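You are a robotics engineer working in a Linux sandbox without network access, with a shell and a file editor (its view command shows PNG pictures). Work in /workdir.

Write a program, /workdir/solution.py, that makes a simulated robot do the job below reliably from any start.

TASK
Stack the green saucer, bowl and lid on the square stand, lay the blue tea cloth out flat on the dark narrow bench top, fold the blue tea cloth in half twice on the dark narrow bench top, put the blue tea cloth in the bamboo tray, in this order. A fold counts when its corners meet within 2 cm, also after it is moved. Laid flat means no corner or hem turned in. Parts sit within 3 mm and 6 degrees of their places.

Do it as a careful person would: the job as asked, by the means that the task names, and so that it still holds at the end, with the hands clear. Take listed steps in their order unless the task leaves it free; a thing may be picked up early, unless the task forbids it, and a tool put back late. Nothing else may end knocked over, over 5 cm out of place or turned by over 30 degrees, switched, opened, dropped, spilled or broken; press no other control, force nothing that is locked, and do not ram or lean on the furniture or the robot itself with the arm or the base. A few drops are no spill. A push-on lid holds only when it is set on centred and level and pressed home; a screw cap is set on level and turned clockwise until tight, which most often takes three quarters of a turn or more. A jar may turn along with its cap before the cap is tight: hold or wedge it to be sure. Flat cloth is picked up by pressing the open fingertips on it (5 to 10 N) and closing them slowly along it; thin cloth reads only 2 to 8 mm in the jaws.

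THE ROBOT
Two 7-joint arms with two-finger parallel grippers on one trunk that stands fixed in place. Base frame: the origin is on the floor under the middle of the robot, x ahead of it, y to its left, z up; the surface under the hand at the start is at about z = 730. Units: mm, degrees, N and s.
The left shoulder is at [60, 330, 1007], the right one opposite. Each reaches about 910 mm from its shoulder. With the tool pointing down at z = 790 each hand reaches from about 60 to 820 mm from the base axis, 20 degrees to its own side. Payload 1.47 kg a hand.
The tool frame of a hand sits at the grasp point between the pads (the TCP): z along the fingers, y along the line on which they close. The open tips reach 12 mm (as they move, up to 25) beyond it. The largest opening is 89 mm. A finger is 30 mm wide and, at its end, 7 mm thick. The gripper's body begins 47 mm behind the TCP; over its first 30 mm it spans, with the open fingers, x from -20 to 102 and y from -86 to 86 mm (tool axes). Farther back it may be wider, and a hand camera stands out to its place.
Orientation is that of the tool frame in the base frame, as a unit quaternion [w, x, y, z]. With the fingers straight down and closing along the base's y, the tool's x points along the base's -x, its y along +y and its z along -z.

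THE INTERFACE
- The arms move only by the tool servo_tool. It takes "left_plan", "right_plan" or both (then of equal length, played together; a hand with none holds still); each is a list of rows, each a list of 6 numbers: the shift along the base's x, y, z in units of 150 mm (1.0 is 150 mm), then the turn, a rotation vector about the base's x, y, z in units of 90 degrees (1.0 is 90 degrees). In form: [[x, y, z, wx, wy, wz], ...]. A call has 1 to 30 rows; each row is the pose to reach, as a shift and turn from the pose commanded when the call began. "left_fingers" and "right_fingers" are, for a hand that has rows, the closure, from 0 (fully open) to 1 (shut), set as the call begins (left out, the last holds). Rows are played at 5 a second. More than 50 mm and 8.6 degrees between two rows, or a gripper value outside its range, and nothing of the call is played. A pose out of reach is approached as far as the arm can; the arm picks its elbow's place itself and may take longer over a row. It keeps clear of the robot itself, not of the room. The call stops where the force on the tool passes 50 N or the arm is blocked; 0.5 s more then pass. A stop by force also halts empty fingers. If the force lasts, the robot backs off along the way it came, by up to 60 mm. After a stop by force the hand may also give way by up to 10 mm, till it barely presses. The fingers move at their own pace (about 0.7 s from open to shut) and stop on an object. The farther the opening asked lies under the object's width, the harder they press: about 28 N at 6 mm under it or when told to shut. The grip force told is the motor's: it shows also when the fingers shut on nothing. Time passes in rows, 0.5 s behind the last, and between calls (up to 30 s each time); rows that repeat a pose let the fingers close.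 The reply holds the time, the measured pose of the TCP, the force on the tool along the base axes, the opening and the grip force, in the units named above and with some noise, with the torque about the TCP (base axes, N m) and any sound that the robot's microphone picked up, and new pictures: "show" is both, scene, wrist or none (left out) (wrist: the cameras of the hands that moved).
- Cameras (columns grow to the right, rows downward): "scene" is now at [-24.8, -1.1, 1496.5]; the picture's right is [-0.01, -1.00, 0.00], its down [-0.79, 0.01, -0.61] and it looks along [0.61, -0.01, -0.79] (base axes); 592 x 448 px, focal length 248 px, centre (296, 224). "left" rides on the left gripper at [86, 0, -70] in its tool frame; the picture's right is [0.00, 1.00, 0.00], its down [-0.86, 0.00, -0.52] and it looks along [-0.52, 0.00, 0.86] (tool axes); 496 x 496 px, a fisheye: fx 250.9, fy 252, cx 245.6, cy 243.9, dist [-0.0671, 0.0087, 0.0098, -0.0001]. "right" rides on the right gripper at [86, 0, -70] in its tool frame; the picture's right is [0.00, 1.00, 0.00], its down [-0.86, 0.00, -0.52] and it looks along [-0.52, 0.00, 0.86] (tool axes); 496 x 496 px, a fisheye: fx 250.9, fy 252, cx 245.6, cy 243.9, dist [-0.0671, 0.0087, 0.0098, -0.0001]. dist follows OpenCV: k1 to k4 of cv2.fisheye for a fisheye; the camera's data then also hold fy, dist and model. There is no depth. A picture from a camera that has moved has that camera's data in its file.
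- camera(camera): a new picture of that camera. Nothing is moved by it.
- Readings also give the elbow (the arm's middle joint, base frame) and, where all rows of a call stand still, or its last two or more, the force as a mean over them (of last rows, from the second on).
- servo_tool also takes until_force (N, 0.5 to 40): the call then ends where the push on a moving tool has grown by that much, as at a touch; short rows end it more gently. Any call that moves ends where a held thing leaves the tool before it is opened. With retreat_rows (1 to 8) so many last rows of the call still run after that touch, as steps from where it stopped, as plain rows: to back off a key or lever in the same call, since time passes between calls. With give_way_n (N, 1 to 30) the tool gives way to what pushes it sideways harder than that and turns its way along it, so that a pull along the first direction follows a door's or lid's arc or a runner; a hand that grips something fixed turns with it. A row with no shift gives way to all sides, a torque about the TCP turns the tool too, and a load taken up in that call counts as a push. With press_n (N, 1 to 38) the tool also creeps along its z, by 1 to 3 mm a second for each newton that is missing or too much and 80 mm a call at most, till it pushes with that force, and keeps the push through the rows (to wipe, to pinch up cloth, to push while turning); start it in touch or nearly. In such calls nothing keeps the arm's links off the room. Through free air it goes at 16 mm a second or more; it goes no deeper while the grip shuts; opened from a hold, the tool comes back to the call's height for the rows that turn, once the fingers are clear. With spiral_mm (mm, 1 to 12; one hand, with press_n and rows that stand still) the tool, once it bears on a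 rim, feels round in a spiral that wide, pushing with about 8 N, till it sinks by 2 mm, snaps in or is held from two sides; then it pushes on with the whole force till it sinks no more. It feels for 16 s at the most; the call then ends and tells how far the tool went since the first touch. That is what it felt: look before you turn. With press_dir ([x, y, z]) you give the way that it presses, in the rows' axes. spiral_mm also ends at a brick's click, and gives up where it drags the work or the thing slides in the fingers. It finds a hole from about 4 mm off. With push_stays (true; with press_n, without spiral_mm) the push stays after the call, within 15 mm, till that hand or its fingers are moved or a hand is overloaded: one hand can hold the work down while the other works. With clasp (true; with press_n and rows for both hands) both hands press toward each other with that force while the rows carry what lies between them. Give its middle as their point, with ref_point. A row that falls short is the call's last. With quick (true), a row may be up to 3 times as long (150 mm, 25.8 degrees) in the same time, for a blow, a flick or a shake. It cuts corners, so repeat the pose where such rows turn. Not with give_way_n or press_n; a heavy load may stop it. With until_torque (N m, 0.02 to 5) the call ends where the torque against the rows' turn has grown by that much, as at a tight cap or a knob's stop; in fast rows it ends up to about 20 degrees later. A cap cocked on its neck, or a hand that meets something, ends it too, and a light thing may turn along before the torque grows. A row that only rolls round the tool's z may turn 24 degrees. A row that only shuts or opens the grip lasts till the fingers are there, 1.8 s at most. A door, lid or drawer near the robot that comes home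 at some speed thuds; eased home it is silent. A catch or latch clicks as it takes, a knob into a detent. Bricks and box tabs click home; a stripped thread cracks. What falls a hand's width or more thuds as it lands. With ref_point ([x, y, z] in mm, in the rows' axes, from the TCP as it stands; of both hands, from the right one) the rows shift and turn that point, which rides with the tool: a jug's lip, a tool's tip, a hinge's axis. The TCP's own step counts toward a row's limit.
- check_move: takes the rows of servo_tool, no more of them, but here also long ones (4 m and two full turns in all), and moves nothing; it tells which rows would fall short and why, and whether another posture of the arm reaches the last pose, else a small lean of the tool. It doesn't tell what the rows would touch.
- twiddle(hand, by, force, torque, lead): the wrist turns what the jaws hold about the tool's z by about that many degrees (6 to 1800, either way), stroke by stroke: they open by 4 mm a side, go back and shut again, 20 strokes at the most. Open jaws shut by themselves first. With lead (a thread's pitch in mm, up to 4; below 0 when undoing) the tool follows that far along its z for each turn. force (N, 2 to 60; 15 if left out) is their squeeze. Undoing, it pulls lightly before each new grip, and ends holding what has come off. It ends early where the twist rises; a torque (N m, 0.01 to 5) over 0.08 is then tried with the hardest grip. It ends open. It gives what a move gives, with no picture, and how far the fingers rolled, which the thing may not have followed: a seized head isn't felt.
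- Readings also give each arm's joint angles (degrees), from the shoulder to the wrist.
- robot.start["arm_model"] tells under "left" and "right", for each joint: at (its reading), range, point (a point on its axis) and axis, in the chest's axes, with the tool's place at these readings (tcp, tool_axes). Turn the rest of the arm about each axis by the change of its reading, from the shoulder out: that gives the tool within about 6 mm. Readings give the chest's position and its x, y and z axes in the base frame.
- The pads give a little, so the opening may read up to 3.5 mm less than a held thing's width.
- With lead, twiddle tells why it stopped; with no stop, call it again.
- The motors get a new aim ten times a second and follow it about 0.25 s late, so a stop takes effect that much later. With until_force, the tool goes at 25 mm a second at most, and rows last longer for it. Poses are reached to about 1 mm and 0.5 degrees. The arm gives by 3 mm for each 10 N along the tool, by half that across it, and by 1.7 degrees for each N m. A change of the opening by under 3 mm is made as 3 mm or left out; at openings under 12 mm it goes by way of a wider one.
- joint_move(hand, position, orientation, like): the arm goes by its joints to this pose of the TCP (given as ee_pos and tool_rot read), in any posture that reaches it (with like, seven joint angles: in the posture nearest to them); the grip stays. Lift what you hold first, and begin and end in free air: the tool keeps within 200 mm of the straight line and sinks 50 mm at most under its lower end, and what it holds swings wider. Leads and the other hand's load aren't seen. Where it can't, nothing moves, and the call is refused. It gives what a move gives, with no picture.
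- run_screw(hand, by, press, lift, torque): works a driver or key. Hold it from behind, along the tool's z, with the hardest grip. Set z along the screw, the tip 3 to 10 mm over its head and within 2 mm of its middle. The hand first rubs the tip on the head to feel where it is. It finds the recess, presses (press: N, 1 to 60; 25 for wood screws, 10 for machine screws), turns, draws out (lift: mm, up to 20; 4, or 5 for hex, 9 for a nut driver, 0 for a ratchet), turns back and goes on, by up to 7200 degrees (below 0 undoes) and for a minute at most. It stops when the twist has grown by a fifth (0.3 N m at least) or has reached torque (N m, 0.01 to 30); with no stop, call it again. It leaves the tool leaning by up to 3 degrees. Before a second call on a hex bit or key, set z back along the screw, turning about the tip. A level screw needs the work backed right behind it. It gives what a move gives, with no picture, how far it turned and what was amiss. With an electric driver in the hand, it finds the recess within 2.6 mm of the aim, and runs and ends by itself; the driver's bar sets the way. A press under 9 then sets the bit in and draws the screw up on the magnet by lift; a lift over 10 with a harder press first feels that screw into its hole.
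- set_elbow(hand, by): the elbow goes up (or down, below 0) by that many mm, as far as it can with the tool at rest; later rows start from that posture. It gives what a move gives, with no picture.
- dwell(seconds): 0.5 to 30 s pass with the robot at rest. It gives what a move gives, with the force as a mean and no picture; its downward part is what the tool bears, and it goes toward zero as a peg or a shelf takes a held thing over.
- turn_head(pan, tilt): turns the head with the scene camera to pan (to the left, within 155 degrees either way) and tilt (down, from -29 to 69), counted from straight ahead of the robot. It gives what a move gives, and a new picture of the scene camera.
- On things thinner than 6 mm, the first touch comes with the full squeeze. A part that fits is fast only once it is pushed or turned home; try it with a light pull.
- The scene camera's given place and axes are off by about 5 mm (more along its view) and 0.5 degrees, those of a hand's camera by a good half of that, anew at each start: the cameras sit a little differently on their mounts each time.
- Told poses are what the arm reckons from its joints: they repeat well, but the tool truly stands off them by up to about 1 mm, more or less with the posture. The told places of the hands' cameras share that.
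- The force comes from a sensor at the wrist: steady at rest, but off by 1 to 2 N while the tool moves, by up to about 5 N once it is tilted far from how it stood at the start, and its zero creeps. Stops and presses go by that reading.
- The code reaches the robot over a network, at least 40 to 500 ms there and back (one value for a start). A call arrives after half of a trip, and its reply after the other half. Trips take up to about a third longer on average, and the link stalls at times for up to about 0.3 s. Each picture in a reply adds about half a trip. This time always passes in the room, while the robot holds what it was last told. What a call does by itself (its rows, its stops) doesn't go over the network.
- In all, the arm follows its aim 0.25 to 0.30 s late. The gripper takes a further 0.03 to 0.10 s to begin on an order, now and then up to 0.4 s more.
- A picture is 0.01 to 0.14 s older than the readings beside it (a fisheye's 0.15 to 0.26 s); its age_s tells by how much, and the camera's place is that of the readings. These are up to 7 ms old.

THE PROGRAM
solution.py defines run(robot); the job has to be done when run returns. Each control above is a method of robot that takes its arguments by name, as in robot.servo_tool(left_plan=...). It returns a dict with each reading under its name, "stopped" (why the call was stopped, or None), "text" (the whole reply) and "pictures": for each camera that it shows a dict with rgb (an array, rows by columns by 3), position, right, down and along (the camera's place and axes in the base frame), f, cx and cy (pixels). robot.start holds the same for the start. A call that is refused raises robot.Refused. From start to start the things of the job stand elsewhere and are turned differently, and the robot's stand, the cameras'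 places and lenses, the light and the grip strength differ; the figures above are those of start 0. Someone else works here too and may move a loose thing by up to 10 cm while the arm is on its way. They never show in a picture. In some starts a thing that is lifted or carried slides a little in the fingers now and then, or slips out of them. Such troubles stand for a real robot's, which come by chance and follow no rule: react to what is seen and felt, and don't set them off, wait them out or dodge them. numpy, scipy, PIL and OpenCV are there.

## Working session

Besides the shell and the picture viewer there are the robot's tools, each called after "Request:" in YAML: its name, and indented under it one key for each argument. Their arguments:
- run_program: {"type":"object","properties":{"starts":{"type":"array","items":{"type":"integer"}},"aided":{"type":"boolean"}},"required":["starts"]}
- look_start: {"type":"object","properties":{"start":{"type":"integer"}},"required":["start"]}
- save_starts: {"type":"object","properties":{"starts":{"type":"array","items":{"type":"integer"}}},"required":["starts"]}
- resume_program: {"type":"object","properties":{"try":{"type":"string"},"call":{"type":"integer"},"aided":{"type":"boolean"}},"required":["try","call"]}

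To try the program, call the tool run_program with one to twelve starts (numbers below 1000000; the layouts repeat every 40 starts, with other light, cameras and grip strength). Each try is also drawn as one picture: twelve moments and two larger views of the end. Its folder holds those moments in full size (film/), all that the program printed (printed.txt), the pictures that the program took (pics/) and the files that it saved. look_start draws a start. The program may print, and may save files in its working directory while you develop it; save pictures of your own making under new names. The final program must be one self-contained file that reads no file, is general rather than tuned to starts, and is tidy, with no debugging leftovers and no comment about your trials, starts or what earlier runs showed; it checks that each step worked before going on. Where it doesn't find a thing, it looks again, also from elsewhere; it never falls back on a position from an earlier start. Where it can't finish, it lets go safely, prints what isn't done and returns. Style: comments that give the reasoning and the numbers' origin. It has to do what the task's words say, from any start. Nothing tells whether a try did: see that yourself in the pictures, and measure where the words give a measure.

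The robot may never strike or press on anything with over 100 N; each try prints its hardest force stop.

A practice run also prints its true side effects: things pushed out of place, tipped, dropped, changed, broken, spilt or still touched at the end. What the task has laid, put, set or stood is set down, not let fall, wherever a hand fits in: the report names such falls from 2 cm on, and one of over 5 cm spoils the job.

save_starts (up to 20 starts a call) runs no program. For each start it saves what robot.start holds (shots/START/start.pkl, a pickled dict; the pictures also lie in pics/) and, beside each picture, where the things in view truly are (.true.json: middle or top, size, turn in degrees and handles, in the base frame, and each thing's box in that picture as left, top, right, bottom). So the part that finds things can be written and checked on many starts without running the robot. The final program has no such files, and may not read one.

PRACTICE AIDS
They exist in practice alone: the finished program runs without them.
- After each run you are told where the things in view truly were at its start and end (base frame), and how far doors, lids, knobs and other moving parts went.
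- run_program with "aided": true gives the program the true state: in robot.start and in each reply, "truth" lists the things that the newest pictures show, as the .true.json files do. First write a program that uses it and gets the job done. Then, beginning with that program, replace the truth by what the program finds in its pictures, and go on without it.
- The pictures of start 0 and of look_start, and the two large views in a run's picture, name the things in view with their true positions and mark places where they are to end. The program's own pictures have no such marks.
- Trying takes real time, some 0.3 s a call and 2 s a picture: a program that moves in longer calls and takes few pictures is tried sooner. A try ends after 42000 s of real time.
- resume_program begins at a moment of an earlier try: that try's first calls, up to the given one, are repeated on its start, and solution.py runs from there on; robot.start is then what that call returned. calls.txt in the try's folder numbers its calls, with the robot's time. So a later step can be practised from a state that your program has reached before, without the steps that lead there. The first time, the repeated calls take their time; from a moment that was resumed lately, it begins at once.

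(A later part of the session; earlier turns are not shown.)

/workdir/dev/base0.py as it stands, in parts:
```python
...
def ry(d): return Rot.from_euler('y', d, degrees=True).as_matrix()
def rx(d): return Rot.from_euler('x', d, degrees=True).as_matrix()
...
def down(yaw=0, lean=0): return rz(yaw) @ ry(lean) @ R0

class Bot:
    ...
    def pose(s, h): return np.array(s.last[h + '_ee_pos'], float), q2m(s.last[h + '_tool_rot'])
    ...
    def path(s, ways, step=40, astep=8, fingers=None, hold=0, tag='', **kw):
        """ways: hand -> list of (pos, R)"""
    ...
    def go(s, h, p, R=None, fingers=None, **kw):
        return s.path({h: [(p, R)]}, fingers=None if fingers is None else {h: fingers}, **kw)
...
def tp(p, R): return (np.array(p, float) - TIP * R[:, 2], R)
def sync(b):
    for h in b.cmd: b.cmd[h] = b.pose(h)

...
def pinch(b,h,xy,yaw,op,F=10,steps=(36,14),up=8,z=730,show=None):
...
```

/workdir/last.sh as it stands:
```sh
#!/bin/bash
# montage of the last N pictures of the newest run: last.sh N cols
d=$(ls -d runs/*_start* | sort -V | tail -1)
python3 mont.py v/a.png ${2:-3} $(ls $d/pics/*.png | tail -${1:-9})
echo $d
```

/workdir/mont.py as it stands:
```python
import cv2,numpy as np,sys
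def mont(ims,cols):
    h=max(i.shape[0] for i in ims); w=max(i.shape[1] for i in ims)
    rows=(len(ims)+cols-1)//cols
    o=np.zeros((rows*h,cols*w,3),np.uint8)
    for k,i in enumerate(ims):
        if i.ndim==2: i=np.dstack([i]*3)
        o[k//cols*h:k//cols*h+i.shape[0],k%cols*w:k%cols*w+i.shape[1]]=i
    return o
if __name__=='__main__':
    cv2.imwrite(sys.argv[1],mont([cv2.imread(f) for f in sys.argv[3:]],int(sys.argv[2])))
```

View /workdir/v/a.png

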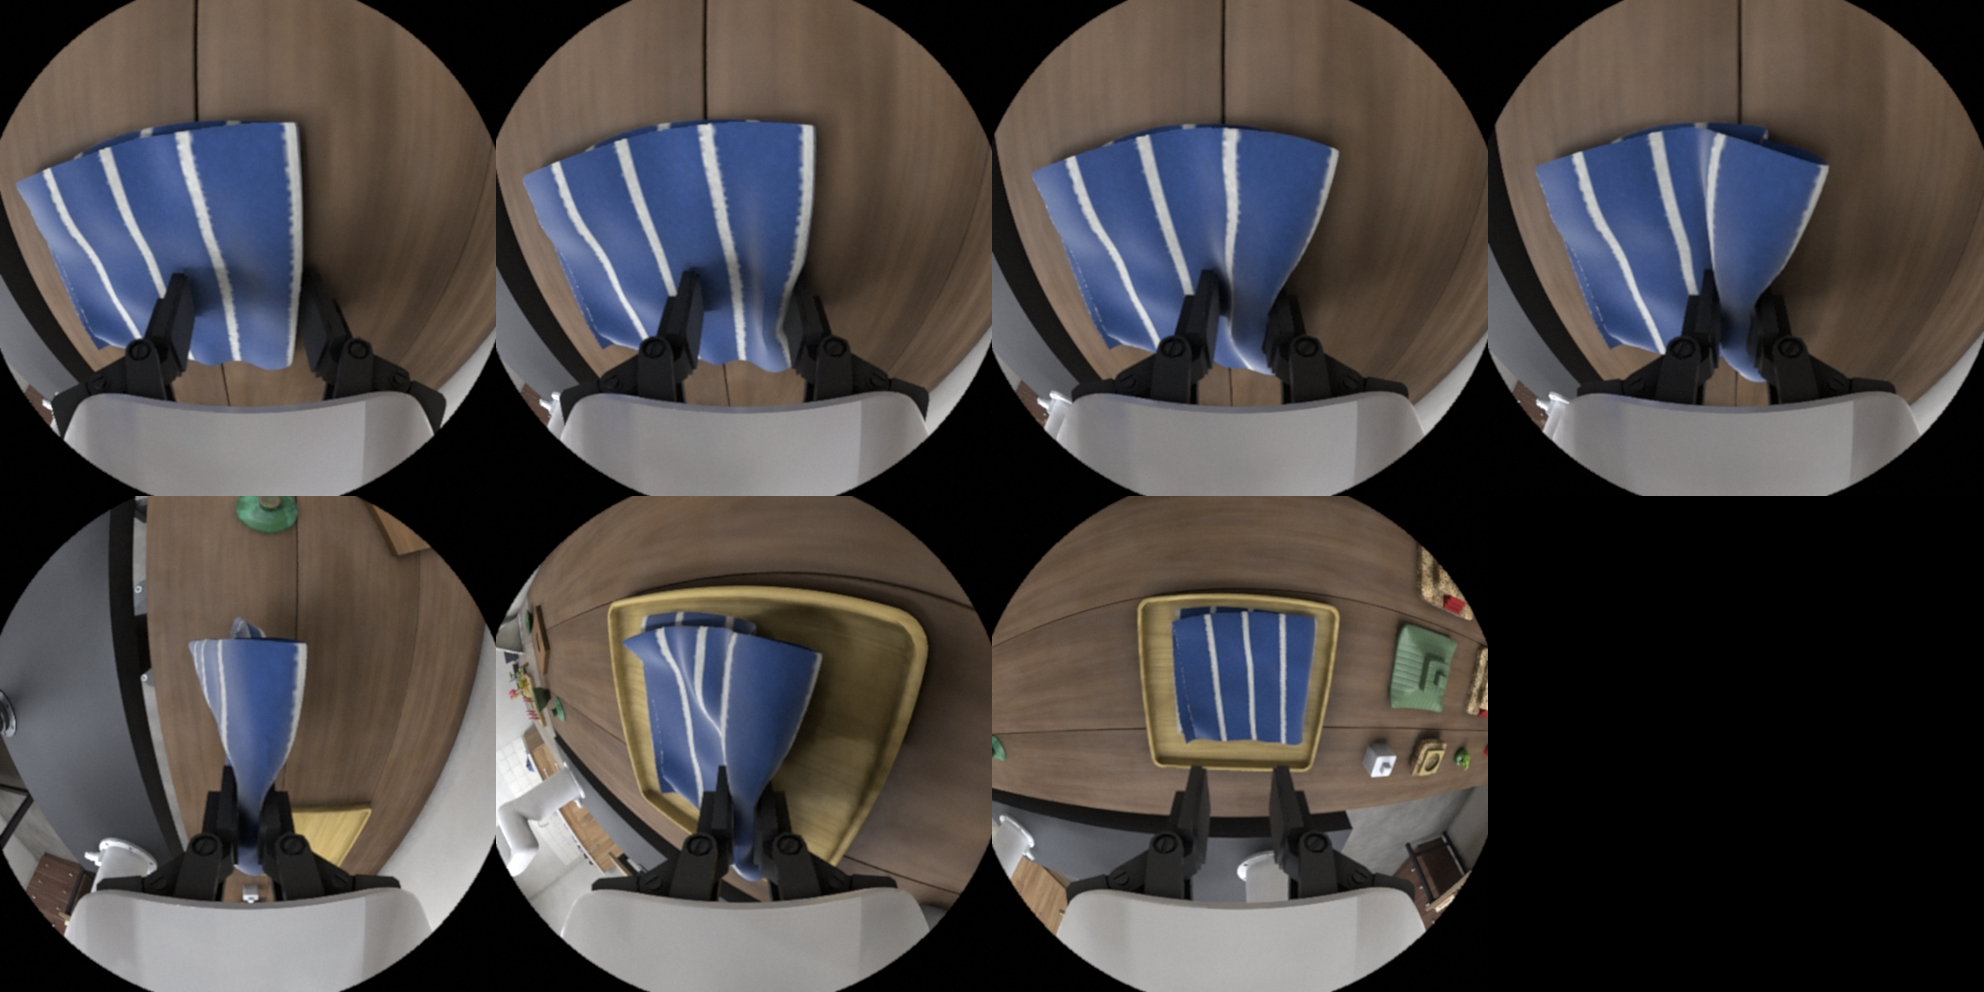

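```bash
cd /workdir; python3 -c "
import pickle
s=pickle.load(open('shots/1/start.pkl','rb'))
m=s['arm_model']['right']
import pprint; pprint.pprint(m,width=170,compact=True)
print(s['right_joint angles'],s['right_ee_pos'],s['right_elbow'])
"; grep -h "out of reach" runs/*/printed.txt | cut -c1-330 | sort | uniq | head
```

```text
{'at': [10.89, 3.24, 16.5, 101.55, -0.94, 75.35, -152.39],
 'axis': [[0.0, 0.0, 1.0], [-0.1889, 0.982, 0.0], [0.0555, 0.0107, 0.9984], [-0.4596, 0.888, 0.0161], [0.8573, 0.4483, -0.253], [-0.4634, 0.8862, 0.0001],
          [-0.0001, 0.0001, -1.0]],
 'point': [[60.0, -330.0, 0.0], [60.0, -330.0, 0.0], [76.3, -326.9, 292.5], [122.8, -302.7, 289.7], [434.4, -141.2, 278.0], [434.4, -141.2, 278.0],
           [501.7, -106.0, 181.0]],
 'range': [[-175.0, 175.0], [-116.0, 118.0], [-175.0, 175.0], [-3.0, 181.0], [-175.0, 175.0], [-95.0, 178.0], [-175.0, 175.0]],
 'slides': [False, False, False, False, False, False, False],
 'tcp': [501.7, -106.0, 31.2],
 'tool_axes': [[-1.0, 0.0, 0.0001], [0.0, 1.0, 0.0001], [-0.0001, 0.0001, -1.0]]}
[10.9, 3.2, 16.5, 101.5, -0.9, 75.4, -152.4] [501.9, -106.0, 1038.2] [122.9, -303.0, 1296.9]
left hand out of reach, approached as far as the arm can: row 1 (row 1: the arm would meet the other arm; short by 18.0 mm and 0.0 degrees)
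```

```bash
cd /workdir; cat > kin.py <<'EOF'
import numpy as np,pickle
from scipy.spatial.transform import Rotation as Rot
from scipy.optimize import least_squares
import sys; sys.path.insert(0,'dev')
from base0 import rz,ry,rx,down,tp
S=pickle.load(open('shots/1/start.pkl','rb'))
def fk(h,q):
    m=S['arm_model'][h]; R=np.eye(3); t=np.zeros(3); P=[]
    for a,p,q0,qi in zip(m['axis'],m['point'],m['at'],q):
        a=np.array(a); a=a/np.linalg.norm(a); p=np.array(p)
        P.append(R@p+t+[0,0,1007])
        r=Rot.from_rotvec(a*np.radians(qi-q0)).as_matrix()
        t=t+R@(p-r@p); R=R@r
    return R@np.array(m['tcp'])+t+[0,0,1007],R@np.array(m['tool_axes']).T,np.array(P)
def ik(h,p,R,q0=None):
    m=S['arm_model'][h]; lo,hi=np.array(m['range'],float).T
    q0=np.array(m['at'] if q0 is None else q0)
    def f(q):
        pp,RR,_=fk(h,q); return np.r_[pp-p,200*Rot.from_matrix(RR@R.T).as_rotvec(),.003*(q-q0)]
    r=least_squares(f,np.clip(q0,lo+1,hi-1),bounds=(lo,hi),max_nfev=60)
    return r.x,np.linalg.norm(r.fun[:6])
if __name__=='__main__':
    np.set_printoptions(precision=0,suppress=True,linewidth=150)
    for h in('right','left'):
      for y in(-40,40,110):
        for yaw in (90,270) if h=='left' else (-90,-270):
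          for lean in (35,45):
            q=None
            for k in range(1,7):
                t=k/6; R=ry(-lean*t)@down(yaw*t); p,_=tp([500-295*t,y,900-175*t],R); q,e=ik(h,p,R,q)
            P=fk(h,q)[2]
            print(h,y,yaw,lean,round(e,1),q,'elbow',P[3],'wrist',P[5])
EOF
python3 kin.py
```

```text
right -40 -90 35 0.0 [ 33.  10.  47. 157. -80.  42.  63.] elbow [ 110. -251. 1290.] wrist [105. -75. 986.]
right -40 -90 45 0.0 [ 42.  17.  47. 154. -84.  58.  73.] elbow [ 125. -220. 1276.] wrist [ 64. -62. 969.]
right -40 -270 35 0.0 [-10. -40. 111. 164.  19.   9. 175.] elbow [-132. -246. 1219.] wrist [  44. -116.  944.]
right -40 -270 45 0.0 [ -2. -55. 118. 160.  33.  16. 175.] elbow [-193. -274. 1153.] wrist [   8. -116.  912.]
right 40 -90 35 0.0 [ 64.  17.  19. 142. -72.  43.  56.] elbow [ 103. -202. 1272.] wrist [101.  -2. 984.]
right 40 -90 45 0.0 [ 68.  22.  22. 140. -77.  55.  66.] elbow [ 100. -179. 1260.] wrist [ 62.   9. 966.]
right 40 -270 35 0.0 [158.  44. -63. 148.  16.  16. 175.] elbow [-128. -204. 1200.] wrist [ 44. -36. 944.]
right 40 -270 45 0.0 [167.  60. -63. 146.  27.  21. 175.] elbow [-188. -225. 1134.] wrist [  8. -36. 912.]
right 110 -90 35 0.0 [ 81.  24.   4. 129. -62.  42.  48.] elbow [  82. -162. 1252.] wrist [ 95.  59. 980.]
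right 110 -90 45 0.0 [ 84.  28.   6. 127. -69.  53.  58.] elbow [  72. -145. 1240.] wrist [ 58.  70. 963.]
right 110 -270 35 0.0 [149.  49. -59. 134.  14.  23. 175.] elbow [-120. -168. 1180.] wrist [ 44.  34. 944.]
right 110 -270 45 0.0 [158.  64. -63. 132.  24.  27. 175.] elbow [-177. -185. 1115.] wrist [  8.  34. 912.]
left -40 90 35 0.0 [110.  18. -27. 144. -61.  31.  50.] elbow [  37.  196. 1272.] wrist [ 97.   9. 981.]
left -40 90 45 0.0 [111.  22. -21. 141. -66.  41.  61.] elbow [  23.  180. 1261.] wrist [ 60.  -3. 964.]
left -40 270 35 0.0 [158.  44. -63. 148.  16.  16. 175.] elbow [-128.  204. 1200.] wrist [ 44.  36. 944.]
left -40 270 45 0.0 [167.  60. -63. 146.  27.  21. 175.] elbow [-188.  225. 1134.] wrist [  8.  36. 912.]
left 40 90 35 0.0 [ 81.   7.  -0. 157. -76.  36.  61.] elbow [  74.  246. 1292.] wrist [104.  77. 986.]
left 40 90 45 0.0 [ 86.  12.   3. 155. -78.  47.  71.] elbow [  65.  219. 1283.] wrist [ 64.  64. 968.]
left 40 270 35 0.0 [-10. -40. 111. 164.  19.   9. 175.] elbow [-132.  246. 1218.] wrist [ 44. 116. 944.]
left 40 270 45 0.0 [ -2. -55. 118. 160.  33.  16. 175.] elbow [-193.  273. 1153.] wrist [  8. 116. 912.]
left 110 90 35 0.0 [ 58.  -3.  19. 169. -83.  33.  66.] elbow [  64.  291. 1302.] wrist [106. 141. 987.]
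left 110 90 45 0.0 [ 68.   4.  20. 167. -83.  47.  77.] elbow [  70.  257. 1295.] wrist [ 65. 127. 970.]
left 110 270 35 0.0 [  2. -37. 108. 176.  25.   5. 175.] elbow [-130.  286. 1232.] wrist [ 44. 186. 944.]
left 110 270 45 0.0 [  8. -51. 122. 172.  43.  13. 175.] elbow [-190.  322. 1168.] wrist [  8. 186. 912.]
```

```bash
cd /workdir; cat > dev/e17.py <<'EOF'
def run(robot):
    b = Bot(robot); h='right'
    yaw=-90; edge=210; y=12; R=down(yaw)
    r=b.path({h:[tp([410,y,800],R),tp([410,y,733],R)]},fingers={h:1},hold=1); S(r)
    r=b.path({h:[tp([388+7-70,y,733],R)]},step=10,hold=1,show='wrist'); S(r)
    lean=38; R=ry(-lean)@down(yaw); g=50
    c=np.array([np.cos(np.radians(lean)),0,np.sin(np.radians(lean))]); z=R[:,2]
    y=-5
    low=np.array([edge-8,y,710.])
    def at(p,g): return tp(p+c*g/2,R)
    r=b.path({h:[tp([330,12,790],down(yaw))]})
    r=b.path({h:[at(low-80*z,g)]},fingers={h:1-g/89})
    r=b.path({h:[at(low,g)]},step=15,hold=1,show='wrist'); S(r)
    r=b.path({h:[at(low+[2,0,22],g),at(low+[8,0,27],g)]},step=8,hold=1,show='wrist'); S(r)
    r=b.path({h:[b.cmd[h]]},hold=5,fingers={h:1},show='wrist'); S(r)
    r=b.path({h:[tp([260,y,810],ry(-20)@down(yaw)),tp([320,y,880],down(yaw))]},step=20,hold=1,show='wrist'); S(r)
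    r=b.path({h:[tp([397,-130,880],down(0))]},step=20,hold=1); S(r)
    lean=38
    def pts(P): return {h:[tp([397+10,y,z],rx(l)@down(0)) for y,z,l in P]}
    r=b.path(pts([(-140,858,0),(-205,840,0)]),step=15,hold=1); S(r)
    r=b.path(pts([(-265,795,15),(-308,750,lean)]),step=15,hold=1,show='wrist'); S(r)
    r=b.path(pts([(-308,750,lean)]),hold=2,fingers={h:.7})
    r=b.path(pts([(-340,792,lean),(-270,880,0)]),hold=1,show='wrist'); S(r)
EOF
cat dev/base0.py dev/e17.py > solution.py
```

```text
(no output)
```

Request:
resume_program:
  try: "019_start1"
  call: 45
  aided: true

```text
start 1: the program ran to its end; ended at 165 s after 13 calls; force stops 0; side effects: none; picture: runs/022_start1/film.png
truly, at the start (base frame, mm): square brewing stand middle [482.0, 231.0, 737.0], turned -56.0 degrees; green saucer middle [543.0, 388.0, 739.0], turned 115.0 degrees; brewing bowl middle [338.0, 314.0, 753.0], turned 161.0 degrees; brewing bowl lid middle [320.0, 195.0, 743.0], turned -113.0 degrees; blue tea cloth middle [406.0, 15.0, 746.0], its own corners [[394.0, -30.0, 731.0], [380.0, 67.0, 732.0], [483.0, 100.0, 731.0], [424.0, -120.0, 731.0]], 35% lying open; dark narrow bench top top [424.0, -265.0, 730.0], turned -90.0 degrees; cloth tray top [400.0, -255.0, 735.0], turned -90.0 degrees; bamboo tray middle [400.0, -255.0, 739.0], turned -90.0 degrees
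truly, at the end (base frame, mm): square brewing stand middle [479.0, 248.0, 737.0], turned -60.0 degrees; green saucer middle [543.0, 388.0, 739.0], turned 115.0 degrees; brewing bowl middle [338.0, 314.0, 753.0], turned 161.0 degrees; brewing bowl lid middle [320.0, 195.0, 743.0], turned -113.0 degrees; blue tea cloth middle [260.0, 10.0, 734.0], its own corners [[204.0, -59.0, 731.0], [208.0, -57.0, 734.0], [198.0, -59.0, 743.0], [199.0, -51.0, 731.0]], 26% lying open; dark narrow bench top top [424.0, -265.0, 730.0], turned -90.0 degrees; cloth tray top [397.0, -267.0, 735.0], turned -93.0 degrees; bamboo tray middle [397.0, -267.0, 739.0], turned -93.0 degrees; upper lantern storey middle [310.0, -455.0, 750.0], turned -90.0 degrees; large lantern roof middle [435.0, -500.0, 753.0], turned -90.0 degrees; finished pagoda lantern middle [578.0, -530.0, 869.0], turned -90.0 degrees; lantern floor middle [310.0, -555.0, 745.0], turned -90.0 degrees; lotus bud middle [327.0, 713.0, 796.0], turned -90.0 degrees; lantern plinth middle [440.0, -680.0, 748.0], turned -90.0 degrees; frog finial middle [300.0, -670.0, 746.0], turned -90.0 degrees
 t134 [411, 12, 758] F [0.1, -0.2, -0.3] gap 0.0 19.6 [[262, -54, 731], [265, -54, 734], [255, -55, 743], [257, -47, 731]] 0.26 [9, 13, 4, 15, 14, 11]
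 t137 [326, 12, 758] F [0.1, -0.1, 0.1] gap 0.0 19.4 [[203, -58, 731], [206, -58, 735], [196, -59, 744], [198, -51, 731]] 0.25 [9, 13, 5, 15, 15, 11]
 ["right hand out of reach, approached as far as the arm can: row 3 (row 3: the arm would meet the robot's body; short by 4.0 mm and 0.0 degrees)"]
 t142 [179, -4, 780] F [0.0, 0.0, 0.3] gap 49.9 0.1 [[203, -58, 731], [206, -58, 735], [196, -59, 744], [198, -51, 731]] 0.26 [9, 13, 5, 15, 15, 11]
 t144 [215, -5, 772] F [-0.4, 0.3, 0.0] gap 49.9 0.0 [[204, -59, 731], [209, -52, 735], [199, -58, 744], [200, -51, 731]] 0.26 [9, 15, 9, 15, 14, 10]
 t146 [215, -5, 772] F [-0.1, 0.1, 0.0] gap 0.0 19.4 [[204, -59, 731], [224, -42, 755], [199, -58, 745], [200, -51, 731]] 0.26 [9, 31, 36, 16, 15, 35]
 t150 [321, -6, 905] F [-0.5, -0.1, 0.4] gap 0.0 19.5 [[204, -59, 731], [208, -57, 734], [198, -59, 743], [199, -51, 731]] 0.26 [9, 14, 5, 14, 13, 11]
 t153 [397, -130, 905] F [-0.2, 0.3, -0.1] gap 0.0 19.4 [[204, -59, 731], [208, -57, 734], [198, -59, 743], [199, -51, 731]] 0.26 [9, 14, 5, 14, 13, 11]
 t156 [407, -206, 865] F [-0.4, 0.0, 0.4] gap 0.0 19.6 [[204, -59, 731], [208, -57, 734], [198, -59, 743], [199, -51, 731]] 0.26 [9, 14, 5, 14, 13, 11]
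 t159 [408, -324, 769] F [0.0, -0.1, 0.1] gap 0.0 19.5 [[204, -59, 731], [208, -57, 734], [198, -59, 743], [199, -51, 731]] 0.26 [9, 14, 5, 14, 13, 11]
 t164 [408, -271, 905] F [-0.2, -0.2, 0.3] gap 26.8 0.0 [[204, -59, 731], [208, -57, 734], [198, -59, 743], [199, -51, 731]] 0.26 [9, 14, 5, 14, 13, 11]
```

```bash
cd /workdir; ./last.sh 7 4
```

```text
runs/022_start1
```

View /workdir/v/a.png

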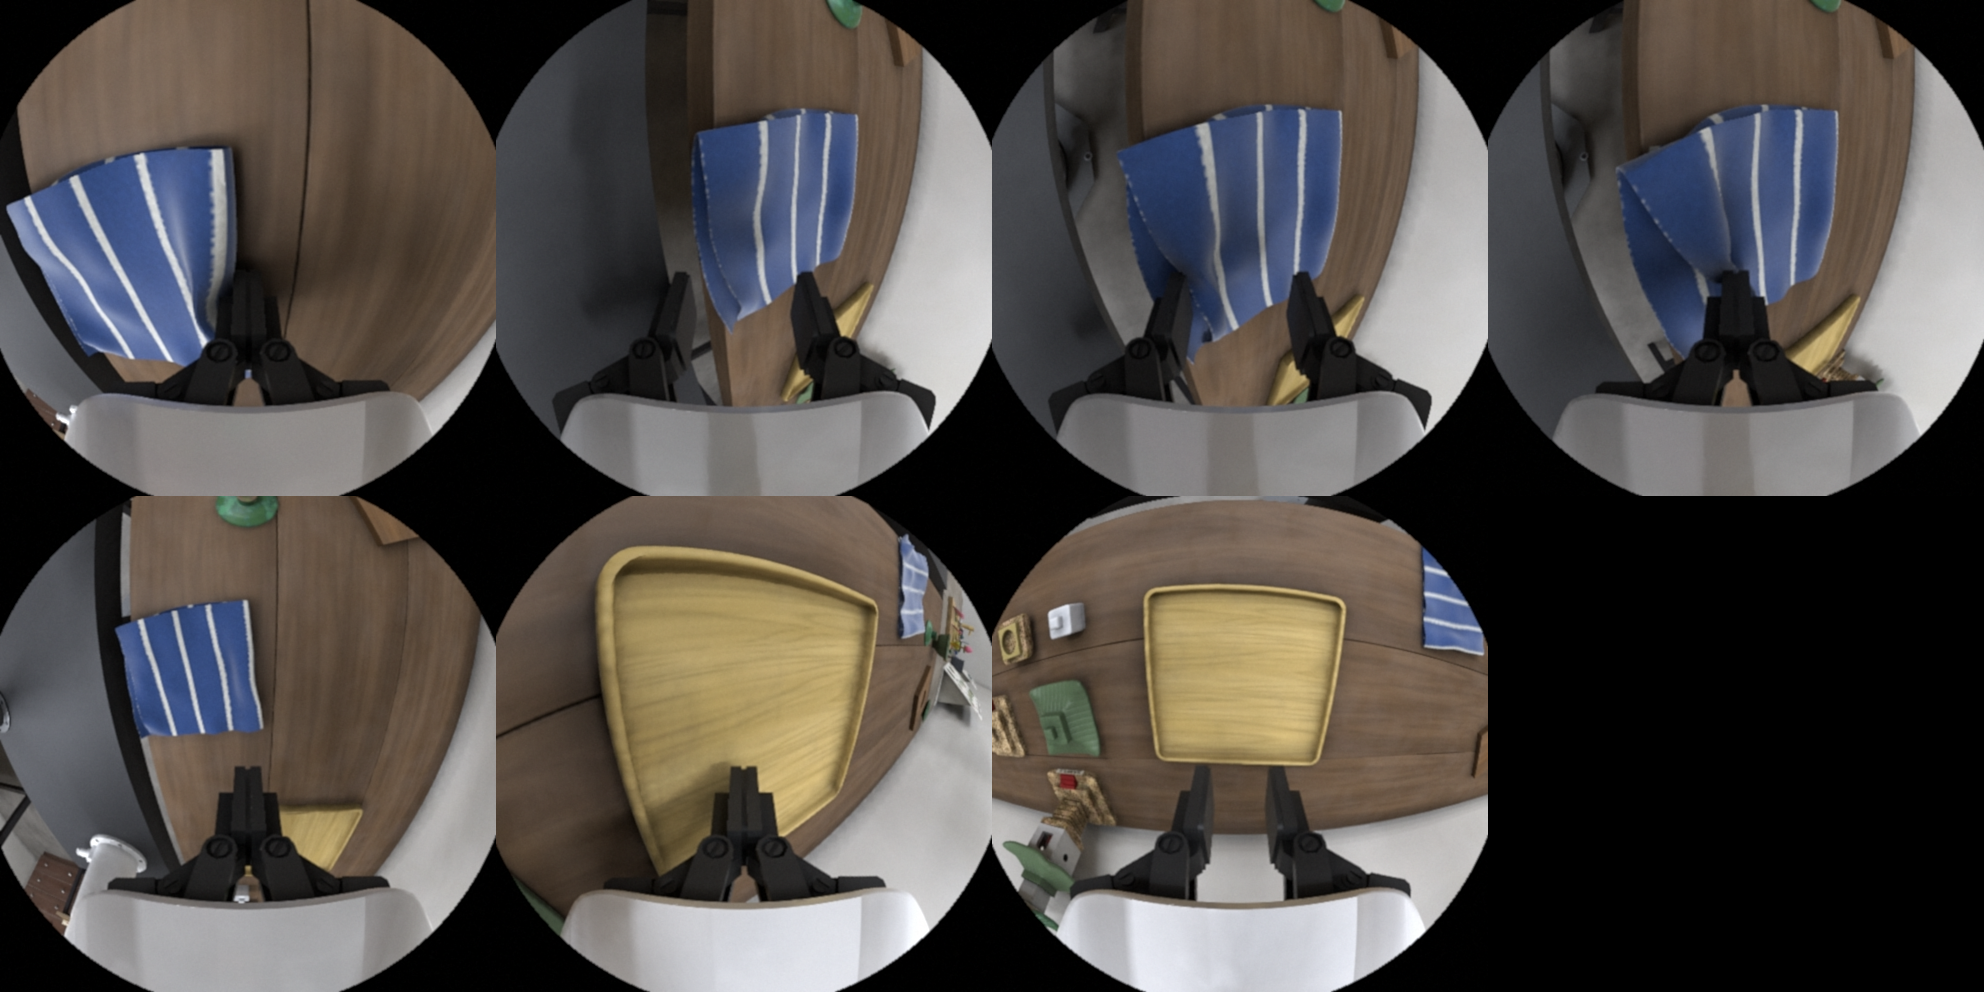

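```bash
cd /workdir; cat > dev/e18.py <<'EOF'
def run(robot):
    b = Bot(robot); h='right'
    yaw=-90; op=60; F=8; y=-5; pin=255-8+op
    R=ry(-3)@down(yaw)
    r=b.path({h:[tp([pin-op/2,y,820],R),tp([pin-op/2,y,738],R)]},fingers={h:1-op/89},hold=1)
    r=b.path({h:[b.cmd[h]]},hold=4,press_n=F); S(r)
    g0=op
    for g in (45,30,16):
        r=b.path({h:[(b.cmd[h][0]+[(g0-g)/2,0,0],R)]},step=3,hold=0,press_n=F,fingers={h:1-g/89},show='wrist'); S(r); g0=g
    p=b.pose(h)[0]
    r=b.go(h,p+[0,0,4],hold=1); sync(b)
    r=b.go(h,b.pose(h)[0],hold=5,fingers=1); S(r)
    r=b.path({h:[tp([330,y,790],R),tp([350,y,870],down(yaw))]},step=20,hold=1,show='wrist'); S(r)
    r=b.path({h:[tp([397,-130,870],down(0))]},step=20,hold=1); S(r)
    def pts(P): return {h:[tp([397+17,y,z],rx(l)@down(0)) for y,z,l in P]}
    r=b.path(pts([(-140,838,0),(-200,822,0)]),step=15,hold=1); S(r)
    r=b.path(pts([(-250,785,0),(-285,752,0),(-290,743,0)]),step=15,hold=1,show='wrist'); S(r)
    r=b.path(pts([(-290-22,743,0)]),step=6,hold=1,fingers={h:1-50/89},show='wrist'); S(r)
    r=b.path(pts([(-312,800,0),(-270,880,0)]),hold=1,show='wrist'); S(r)
EOF
cat dev/base0.py dev/e18.py > solution.py
```

```text
(no output)
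```

Request:
resume_program:
  try: "019_start1"
  call: 45
  aided: true

```text
start 1: the program ran to its end; ended at 162 s after 13 calls; force stops 0; side effects: none; picture: runs/023_start1/film.png
truly, at the start (base frame, mm): square brewing stand middle [482.0, 231.0, 737.0], turned -56.0 degrees; green saucer middle [543.0, 388.0, 739.0], turned 115.0 degrees; brewing bowl middle [338.0, 314.0, 753.0], turned 161.0 degrees; brewing bowl lid middle [320.0, 195.0, 743.0], turned -113.0 degrees; blue tea cloth middle [406.0, 15.0, 746.0], its own corners [[394.0, -30.0, 731.0], [380.0, 67.0, 732.0], [483.0, 100.0, 731.0], [424.0, -120.0, 731.0]], 35% lying open; dark narrow bench top top [424.0, -265.0, 730.0], turned -90.0 degrees; cloth tray top [400.0, -255.0, 735.0], turned -90.0 degrees; bamboo tray middle [400.0, -255.0, 739.0], turned -90.0 degrees
truly, at the end (base frame, mm): square brewing stand middle [479.0, 248.0, 737.0], turned -60.0 degrees; green saucer middle [543.0, 388.0, 739.0], turned 115.0 degrees; brewing bowl middle [338.0, 314.0, 753.0], turned 161.0 degrees; brewing bowl lid middle [320.0, 195.0, 743.0], turned -113.0 degrees; blue tea cloth middle [401.0, -211.0, 742.0], its own corners [[319.0, -140.0, 731.0], [434.0, -359.0, 757.0], [294.0, -183.0, 750.0], [325.0, -132.0, 732.0]], 39% lying open; dark narrow bench top top [424.0, -265.0, 730.0], turned -90.0 degrees; cloth tray top [397.0, -267.0, 735.0], turned -93.0 degrees; bamboo tray middle [397.0, -267.0, 739.0], turned -93.0 degrees; upper lantern storey middle [310.0, -455.0, 750.0], turned -90.0 degrees; large lantern roof middle [435.0, -500.0, 753.0], turned -90.0 degrees; finished pagoda lantern middle [578.0, -530.0, 869.0], turned -90.0 degrees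; lantern floor middle [310.0, -555.0, 745.0], turned -90.0 degrees; lotus bud middle [327.0, 713.0, 796.0], turned -90.0 degrees; lantern plinth middle [440.0, -680.0, 748.0], turned -90.0 degrees; frog finial middle [300.0, -670.0, 746.0], turned -90.0 degrees
 t136 [277, -4, 752] F [-1.9, -1.4, 8.5] gap 61.1 2.3 [[262, -54, 731], [266, -53, 734], [256, -53, 743], [258, -46, 731]] 0.26 [9, 13, 5, 14, 13, 11]
 t137 [285, -3, 755] F [-2.2, 0.4, 10.6] gap 43.7 2.0 [[263, -52, 731], [267, -49, 743], [254, -46, 742], [264, -43, 732]] 0.24 [9, 13, 13, 14, 15, 13]
 t139 [291, -2, 756] F [-3.0, 0.4, 8.1] gap 27.6 1.5 [[268, -50, 732], [269, -45, 752], [258, -40, 735], [273, -42, 731]] 0.22 [9, 21, 21, 16, 14, 22]
 t141 [300, -3, 756] F [-1.2, 0.1, 6.0] gap 16.4 0.1 [[286, -49, 737], [286, -44, 764], [275, -44, 738], [290, -42, 739]] 0.21 [8, 28, 27, 15, 12, 25]
 t145 [299, -5, 758] F [-0.5, 0.3, 0.2] gap 9.1 23.9 [[287, -51, 736], [285, -47, 764], [274, -43, 738], [291, -45, 740]] 0.21 [8, 29, 28, 17, 15, 25]
 t148 [350, -5, 895] F [-0.2, -0.3, 0.3] gap 9.1 23.4 [[273, -56, 732], [327, -39, 893], [269, -76, 741], [269, -48, 731]] 0.21 [9, 167, 171, 30, 22, 172]
 t151 [397, -130, 895] F [-0.5, 0.3, 0.2] gap 8.3 21.7 [[271, -75, 731], [401, -153, 896], [273, -143, 731], [273, -70, 731]] 0.26 [5, 209, 224, 73, 68, 225]
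 t154 [414, -200, 848] F [-0.1, 0.2, -0.1] gap 8.3 22.2 [[280, -71, 732], [418, -222, 843], [270, -138, 731], [283, -67, 732]] 0.32 [5, 204, 233, 72, 68, 234]
 t157 [414, -290, 768] F [-0.3, 0.2, 0.6] gap 8.3 22.4 [[308, -94, 731], [423, -316, 762], [281, -147, 731], [313, -90, 732]] 0.38 [6, 223, 252, 65, 59, 253]
 t159 [414, -312, 768] F [-0.2, -0.1, 0.2] gap 49.9 0.0 [[318, -123, 731], [422, -358, 760], [292, -159, 740], [324, -115, 732]] 0.38 [10, 239, 259, 55, 45, 264]
 t162 [414, -269, 906] F [-0.3, -0.2, 0.4] gap 50.4 0.1 [[319, -140, 731], [434, -359, 757], [294, -183, 750], [325, -132, 732]] 0.39 [10, 225, 249, 62, 53, 253]
```

```bash
cd /workdir; ./last.sh 7 4; python3 -c "
import cv2; im=cv2.imread('v/a.png'); cv2.imwrite('v/a.png',cv2.resize(im,None,fx=.75,fy=.75,interpolation=cv2.INTER_AREA))"
```

```text
runs/023_start1
```

View /workdir/v/a.png

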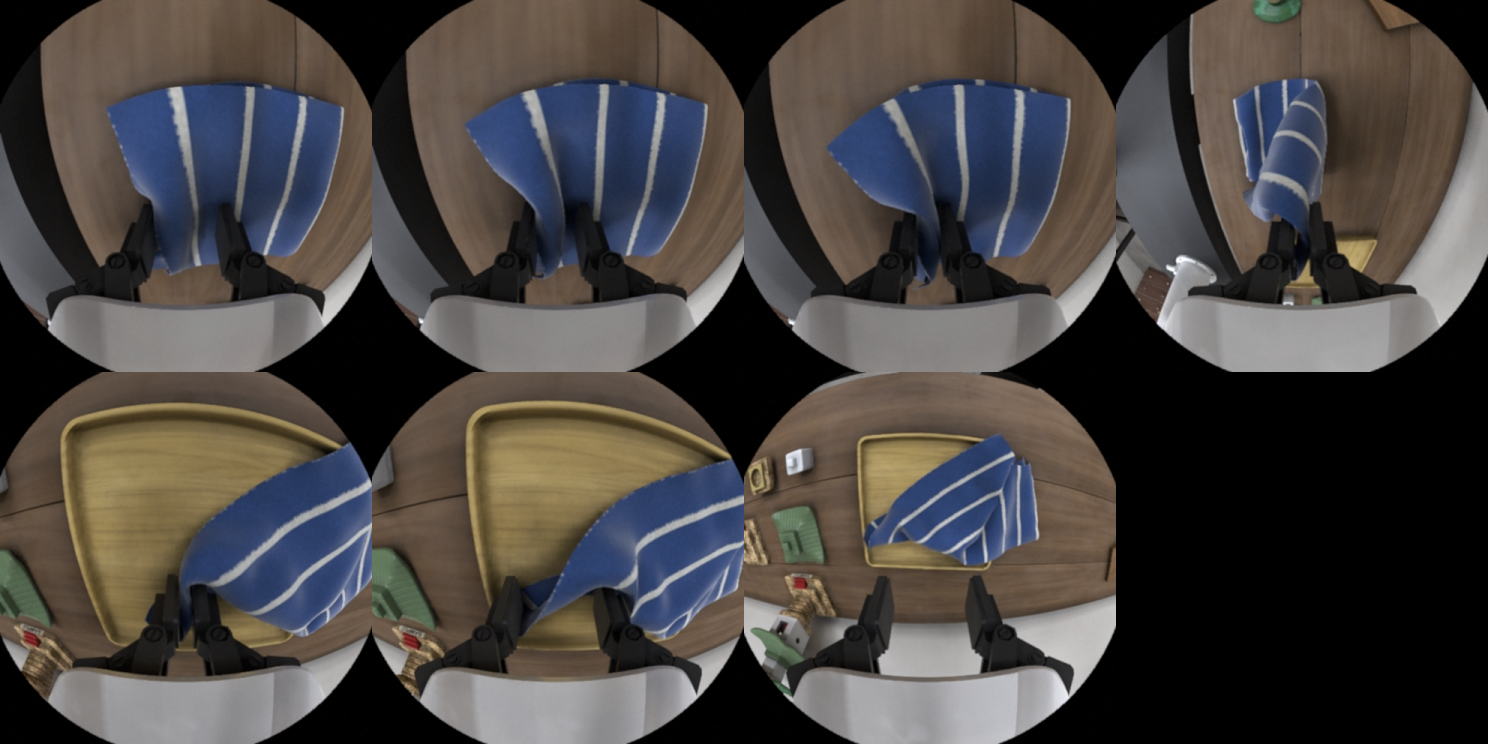

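```bash
cd /workdir; cat > sm.sh <<'EOF'
#!/bin/bash
./last.sh $1 ${2:-4}; python3 -c "
import cv2; im=cv2.imread('v/a.png'); cv2.imwrite('v/a.png',cv2.resize(im,None,fx=${3:-.7},fy=${3:-.7},interpolation=cv2.INTER_AREA))"
EOF
chmod +x sm.sh; cat > dev/e19.py <<'EOF'
def run(robot):
    b = Bot(robot); h='right'
    yaw=-180; c=np.array([388-13,12.])
    b.path({h:[tp([350,10,860],down(-180))]})
    pinch(b,h,c,yaw,58,steps=(36,15),up=6,show='wrist')
    r=b.path({h:[tp([*c+[8,0],765],down(yaw))]},step=15,hold=1,show='both'); S(r)
    r=b.path({h:[tp([420,-10,775],down(-210)),tp([425,-50,775],down(-240)),tp([405,-120,775],down(-270))]},step=15,hold=1,show='both'); S(r)
    r=b.path({h:[tp([397,-200,775],down(-270)),tp([397,-280,765],down(-270)),tp([397,-322,745],down(-270))]},step=15,hold=1,show='wrist'); S(r)
    r=b.path({h:[b.cmd[h]]},hold=3,fingers={h:1-14/89}); S(r)
    r=b.path({h:[b.cmd[h]]},hold=4,press_n=6); S(r)
    for g in (36,62):
        r=b.path({h:[b.cmd[h]]},hold=2,press_n=6,fingers={h:1-g/89}); S(r,h)
    r=b.path({h:[tp([397,-322,800],down(-270)),tp([397,-250,880],down(-270))]},step=25,hold=1,show='wrist'); S(r)
EOF
cat dev/base0.py dev/e19.py > solution.py
```

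```text
(no output)
```

Request:
resume_program:
  try: "019_start1"
  call: 45
  aided: true

```text
start 1: the program ran to its end; ended at 168 s after 15 calls; force stops 0; side effects: none; picture: runs/024_start1/film.png
truly, at the start (base frame, mm): square brewing stand middle [482.0, 231.0, 737.0], turned -56.0 degrees; green saucer middle [543.0, 388.0, 739.0], turned 115.0 degrees; brewing bowl middle [338.0, 314.0, 753.0], turned 161.0 degrees; brewing bowl lid middle [320.0, 195.0, 743.0], turned -113.0 degrees; blue tea cloth middle [406.0, 15.0, 746.0], its own corners [[394.0, -30.0, 731.0], [380.0, 67.0, 732.0], [483.0, 100.0, 731.0], [424.0, -120.0, 731.0]], 35% lying open; dark narrow bench top top [424.0, -265.0, 730.0], turned -90.0 degrees; cloth tray top [400.0, -255.0, 735.0], turned -90.0 degrees; bamboo tray middle [400.0, -255.0, 739.0], turned -90.0 degrees
truly, at the end (base frame, mm): square brewing stand middle [479.0, 248.0, 737.0], turned -60.0 degrees; green saucer middle [543.0, 388.0, 739.0], turned 115.0 degrees; brewing bowl middle [338.0, 314.0, 753.0], turned 161.0 degrees; brewing bowl lid middle [320.0, 195.0, 743.0], turned -113.0 degrees; blue tea cloth middle [392.0, -265.0, 740.0], its own corners [[359.0, -206.0, 736.0], [329.0, -212.0, 736.0], [329.0, -203.0, 747.0], [341.0, -200.0, 736.0]], 26% lying open; dark narrow bench top top [424.0, -265.0, 730.0], turned -90.0 degrees; cloth tray top [397.0, -267.0, 735.0], turned -93.0 degrees; bamboo tray middle [397.0, -267.0, 739.0], turned -93.0 degrees; upper lantern storey middle [310.0, -455.0, 750.0], turned -90.0 degrees; large lantern roof middle [435.0, -500.0, 753.0], turned -90.0 degrees; finished pagoda lantern middle [578.0, -530.0, 869.0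], turned -90.0 degrees; lotus bud middle [327.0, 713.0, 796.0], turned -90.0 degrees
 t139 [377, 13, 754] F [-1.7, -2.1, 11.5] gap 59.3 2.4 [[262, -54, 731], [266, -54, 735], [256, -55, 744], [257, -47, 731]] 0.26 [9, 13, 6, 15, 14, 12]
 t141 [378, 13, 757] F [0.4, -0.6, 10.0] gap 32.5 2.1 [[269, -53, 731], [274, -51, 735], [265, -52, 744], [264, -46, 731]] 0.23 [9, 13, 7, 14, 14, 12]
 t143 [377, 15, 758] F [-0.2, 0.9, 10.3] gap 16.4 4.1 [[270, -53, 731], [276, -51, 735], [266, -53, 744], [264, -46, 731]] 0.22 [9, 14, 7, 15, 14, 14]
 t147 [376, 12, 760] F [-0.7, 0.0, 2.5] gap 4.4 23.8 [[274, -50, 731], [276, -47, 734], [267, -49, 743], [266, -43, 731]] 0.2 [11, 13, 5, 13, 14, 11]
 t149 [383, 12, 790] F [-0.3, 0.1, 0.2] gap 4.4 23.8 [[281, -37, 731], [283, -34, 733], [274, -38, 741], [273, -30, 731]] 0.16 [11, 13, 4, 13, 12, 11]
 t153 [405, -121, 800] F [-0.5, 0.0, 0.2] gap 4.4 23.8 [[357, -24, 730], [358, -25, 733], [349, -18, 740], [360, -16, 731]] 0.14 [9, 13, 3, 14, 14, 9]
 t157 [397, -322, 770] F [-0.3, 0.0, 0.3] gap 4.4 24.2 [[368, -208, 735], [339, -218, 736], [338, -210, 747], [350, -204, 736]] 0.18 [18, 14, 31, 17, 32, 18]
 t159 [397, -322, 770] F [-0.1, 0.0, 0.4] gap 14.3 0.0 [[368, -207, 735], [338, -217, 736], [337, -209, 747], [349, -203, 736]] 0.2 [19, 14, 32, 17, 33, 18]
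 t161 [398, -322, 763] F [-2.0, -0.3, 8.6] gap 14.3 0.2 [[367, -207, 735], [337, -217, 736], [336, -208, 747], [349, -203, 736]] 0.19 [18, 14, 32, 18, 33, 18]
 t163 [398, -322, 762] F [-0.5, 0.0, 5.9] gap 35.1 0.1 [[362, -207, 736], [332, -214, 736], [331, -206, 747], [344, -201, 736]] 0.23 [19, 14, 31, 18, 33, 18]
 t165 [398, -322, 758] F [-1.1, -1.4, 7.5] gap 62.4 1.3 [[359, -206, 736], [329, -212, 736], [329, -203, 747], [341, -200, 736]] 0.25 [19, 14, 31, 17, 32, 17]
 t168 [396, -249, 903] F [-0.1, -0.2, 0.4] gap 61.6 0.1 [[359, -206, 736], [329, -212, 736], [329, -203, 747], [341, -200, 736]] 0.26 [19, 14, 31, 17, 32, 17]
```

```bash
cd /workdir; ./sm.sh 7
```

```text
runs/024_start1
```

View /workdir/v/a.png

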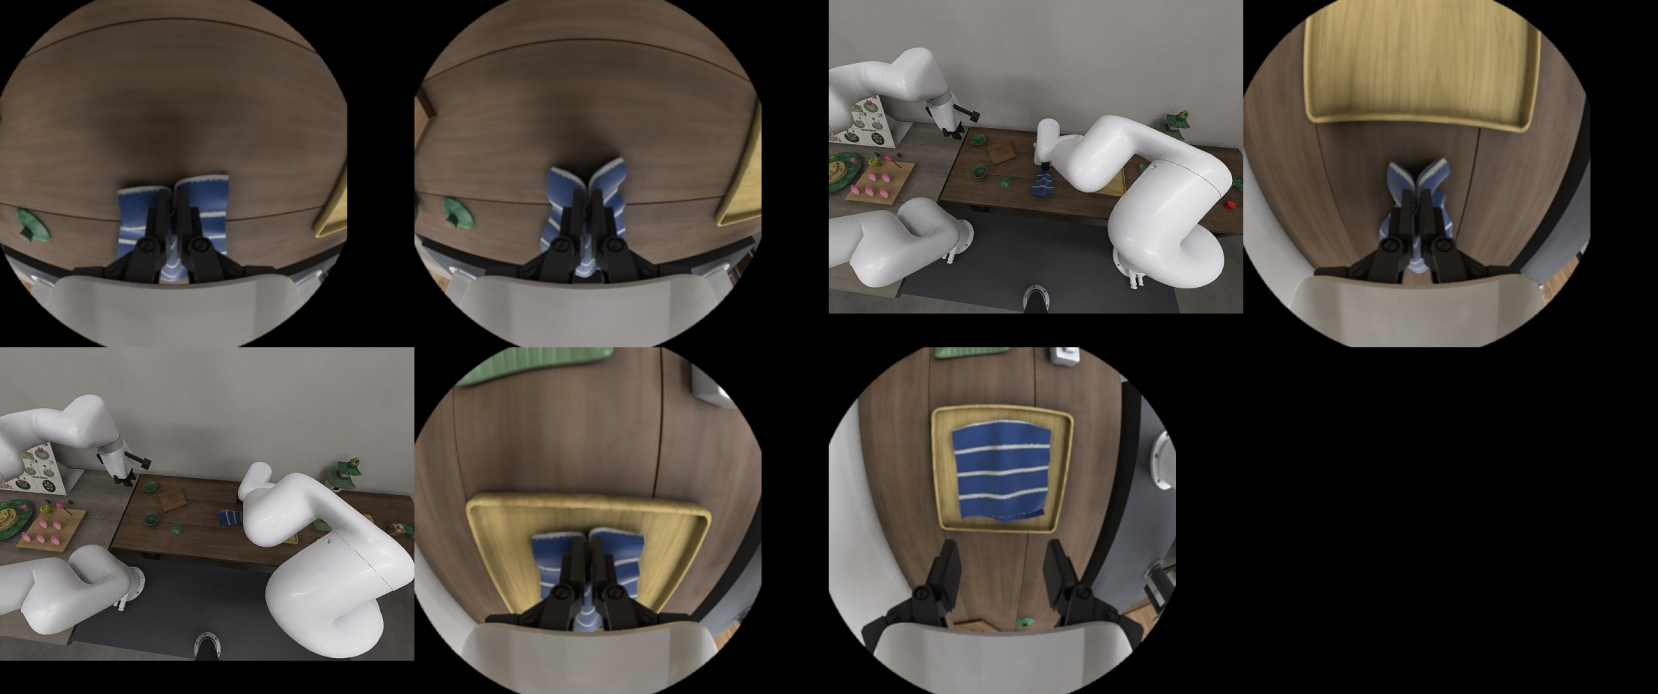

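```bash
cd /workdir; cat > dev/e19.py <<'EOF'
def run(robot):
    b = Bot(robot); h='right'
    yaw=-180; c=np.array([388-13,Y]);
    b.path({h:[tp([350,10,860],down(-180))]})
    pinch(b,h,c,yaw,OP,steps=STEPS,up=5)
    r=b.path({h:[tp([*c+[8,0],740],down(yaw))]},step=15,hold=1,show='wrist'); S(r)
    X=397+Y-12
    r=b.path({h:[tp([415,Y-15,740],down(-210)),tp([X+20,-45,740],down(-240)),tp([X+4,-90,740],down(-270)),tp([X,-125,742],down(-270))]},step=15,hold=1); S(r)
    r=b.path({h:[tp([X,-155,754],down(-270)),tp([X,-200,754],down(-270))]},step=12,hold=1,show='wrist'); S(r)
    r=b.path({h:[tp([X,-250,748],down(-270))]},step=12,hold=1); S(r)
    r=b.path({h:[tp([X,-322,742],down(-270))]},step=12,hold=1); S(r)
    r=b.path({h:[b.cmd[h]]},hold=3,fingers={h:1-14/89})
    r=b.path({h:[b.cmd[h]]},hold=4,press_n=6); S(r)
    for g in (OP+4,):
        r=b.path({h:[b.cmd[h]]},hold=3,press_n=6,fingers={h:1-g/89}); S(r,h)
    r=b.path({h:[tp([397,-322,800],down(-270)),tp([397,-250,880],down(-270))]},step=25,hold=1,show='wrist'); S(r)
OP=42;STEPS=(27,14);Y=8
EOF
cat dev/base0.py dev/e19.py > solution.py
```

```text
(no output)
```

Request:
resume_program:
  try: "019_start1"
  call: 45
  aided: true

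```text
start 1: the program ran to its end; ended at 172 s after 16 calls; force stops 0; side effects: none; picture: runs/025_start1/film.png
truly, at the start (base frame, mm): square brewing stand middle [482.0, 231.0, 737.0], turned -56.0 degrees; green saucer middle [543.0, 388.0, 739.0], turned 115.0 degrees; brewing bowl middle [338.0, 314.0, 753.0], turned 161.0 degrees; brewing bowl lid middle [320.0, 195.0, 743.0], turned -113.0 degrees; blue tea cloth middle [406.0, 15.0, 746.0], its own corners [[394.0, -30.0, 731.0], [380.0, 67.0, 732.0], [483.0, 100.0, 731.0], [424.0, -120.0, 731.0]], 35% lying open; dark narrow bench top top [424.0, -265.0, 730.0], turned -90.0 degrees; cloth tray top [400.0, -255.0, 735.0], turned -90.0 degrees; bamboo tray middle [400.0, -255.0, 739.0], turned -90.0 degrees
truly, at the end (base frame, mm): square brewing stand middle [479.0, 248.0, 737.0], turned -60.0 degrees; green saucer middle [543.0, 388.0, 739.0], turned 115.0 degrees; brewing bowl middle [338.0, 314.0, 753.0], turned 161.0 degrees; brewing bowl lid middle [320.0, 195.0, 743.0], turned -113.0 degrees; blue tea cloth middle [394.0, -266.0, 738.0], its own corners [[320.0, -213.0, 736.0], [327.0, -220.0, 740.0], [323.0, -213.0, 751.0], [327.0, -208.0, 736.0]], 26% lying open; dark narrow bench top top [424.0, -265.0, 730.0], turned -90.0 degrees; cloth tray top [397.0, -267.0, 735.0], turned -93.0 degrees; bamboo tray middle [397.0, -267.0, 739.0], turned -93.0 degrees; upper lantern storey middle [310.0, -455.0, 750.0], turned -90.0 degrees; large lantern roof middle [435.0, -500.0, 753.0], turned -90.0 degrees; finished pagoda lantern middle [578.0, -530.0, 869.0], turned -90.0 degrees; lotus bud middle [327.0, 713.0, 796.0], turned -90.0 degrees
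 t139 [377, 9, 756] F [-2.5, -1.8, 11.8] gap 42.4 1.1 [[262, -54, 731], [267, -54, 735], [257, -55, 744], [257, -47, 731]] 0.26 [9, 13, 6, 15, 14, 13]
 t141 [378, 9, 757] F [-0.9, -0.8, 10.6] gap 23.9 2.8 [[265, -55, 731], [272, -53, 735], [262, -55, 744], [260, -47, 731]] 0.25 [9, 14, 8, 15, 13, 14]
 t142 [378, 10, 758] F [-0.9, 0.2, 10.3] gap 13.3 2.7 [[267, -55, 731], [277, -52, 736], [266, -53, 746], [262, -47, 731]] 0.24 [9, 15, 12, 17, 15, 17]
 t151 [376, 9, 758] F [-0.1, 0.1, 0.6] gap 4.4 3.0 [[270, -58, 731], [280, -53, 736], [270, -55, 747], [265, -50, 731]] 0.23 [9, 15, 12, 17, 16, 16]
 t152 [383, 8, 764] F [-0.3, 0.0, 0.3] gap 4.4 2.5 [[280, -62, 731], [289, -56, 735], [278, -59, 745], [274, -54, 731]] 0.22 [10, 15, 12, 15, 14, 16]
 t156 [393, -125, 766] F [-0.1, 0.4, 0.4] gap 4.4 3.1 [[312, -29, 731], [325, -39, 735], [317, -29, 744], [319, -23, 731]] 0.22 [9, 16, 17, 14, 14, 18]
 t159 [392, -201, 778] F [-0.3, 0.1, 0.4] gap 4.4 2.6 [[317, -102, 731], [329, -112, 735], [322, -103, 744], [324, -96, 731]] 0.22 [9, 15, 16, 15, 14, 17]
 t161 [393, -250, 772] F [-0.3, 0.0, 0.2] gap 4.4 2.4 [[320, -153, 734], [331, -159, 750], [323, -147, 755], [328, -151, 733]] 0.22 [8, 15, 20, 23, 22, 19]
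 t163 [393, -322, 767] F [-0.1, -0.1, 0.9] gap 4.4 3.0 [[319, -217, 736], [329, -229, 741], [323, -221, 750], [326, -213, 737]] 0.23 [8, 13, 16, 16, 15, 17]
 t167 [394, -323, 763] F [-1.7, -0.1, 6.9] gap 14.3 0.2 [[319, -216, 736], [328, -226, 740], [322, -218, 750], [326, -212, 736]] 0.24 [8, 14, 14, 16, 14, 15]
 t169 [393, -322, 761] F [-0.9, 0.4, 6.6] gap 46.3 0.8 [[320, -213, 736], [328, -220, 740], [323, -213, 751], [327, -208, 736]] 0.26 [9, 14, 11, 16, 15, 13]
 t172 [397, -250, 904] F [-0.5, 0.2, 0.4] gap 46.3 0.0 [[320, -213, 736], [327, -220, 740], [323, -213, 751], [327, -208, 736]] 0.26 [9, 14, 11, 16, 15, 13]
```

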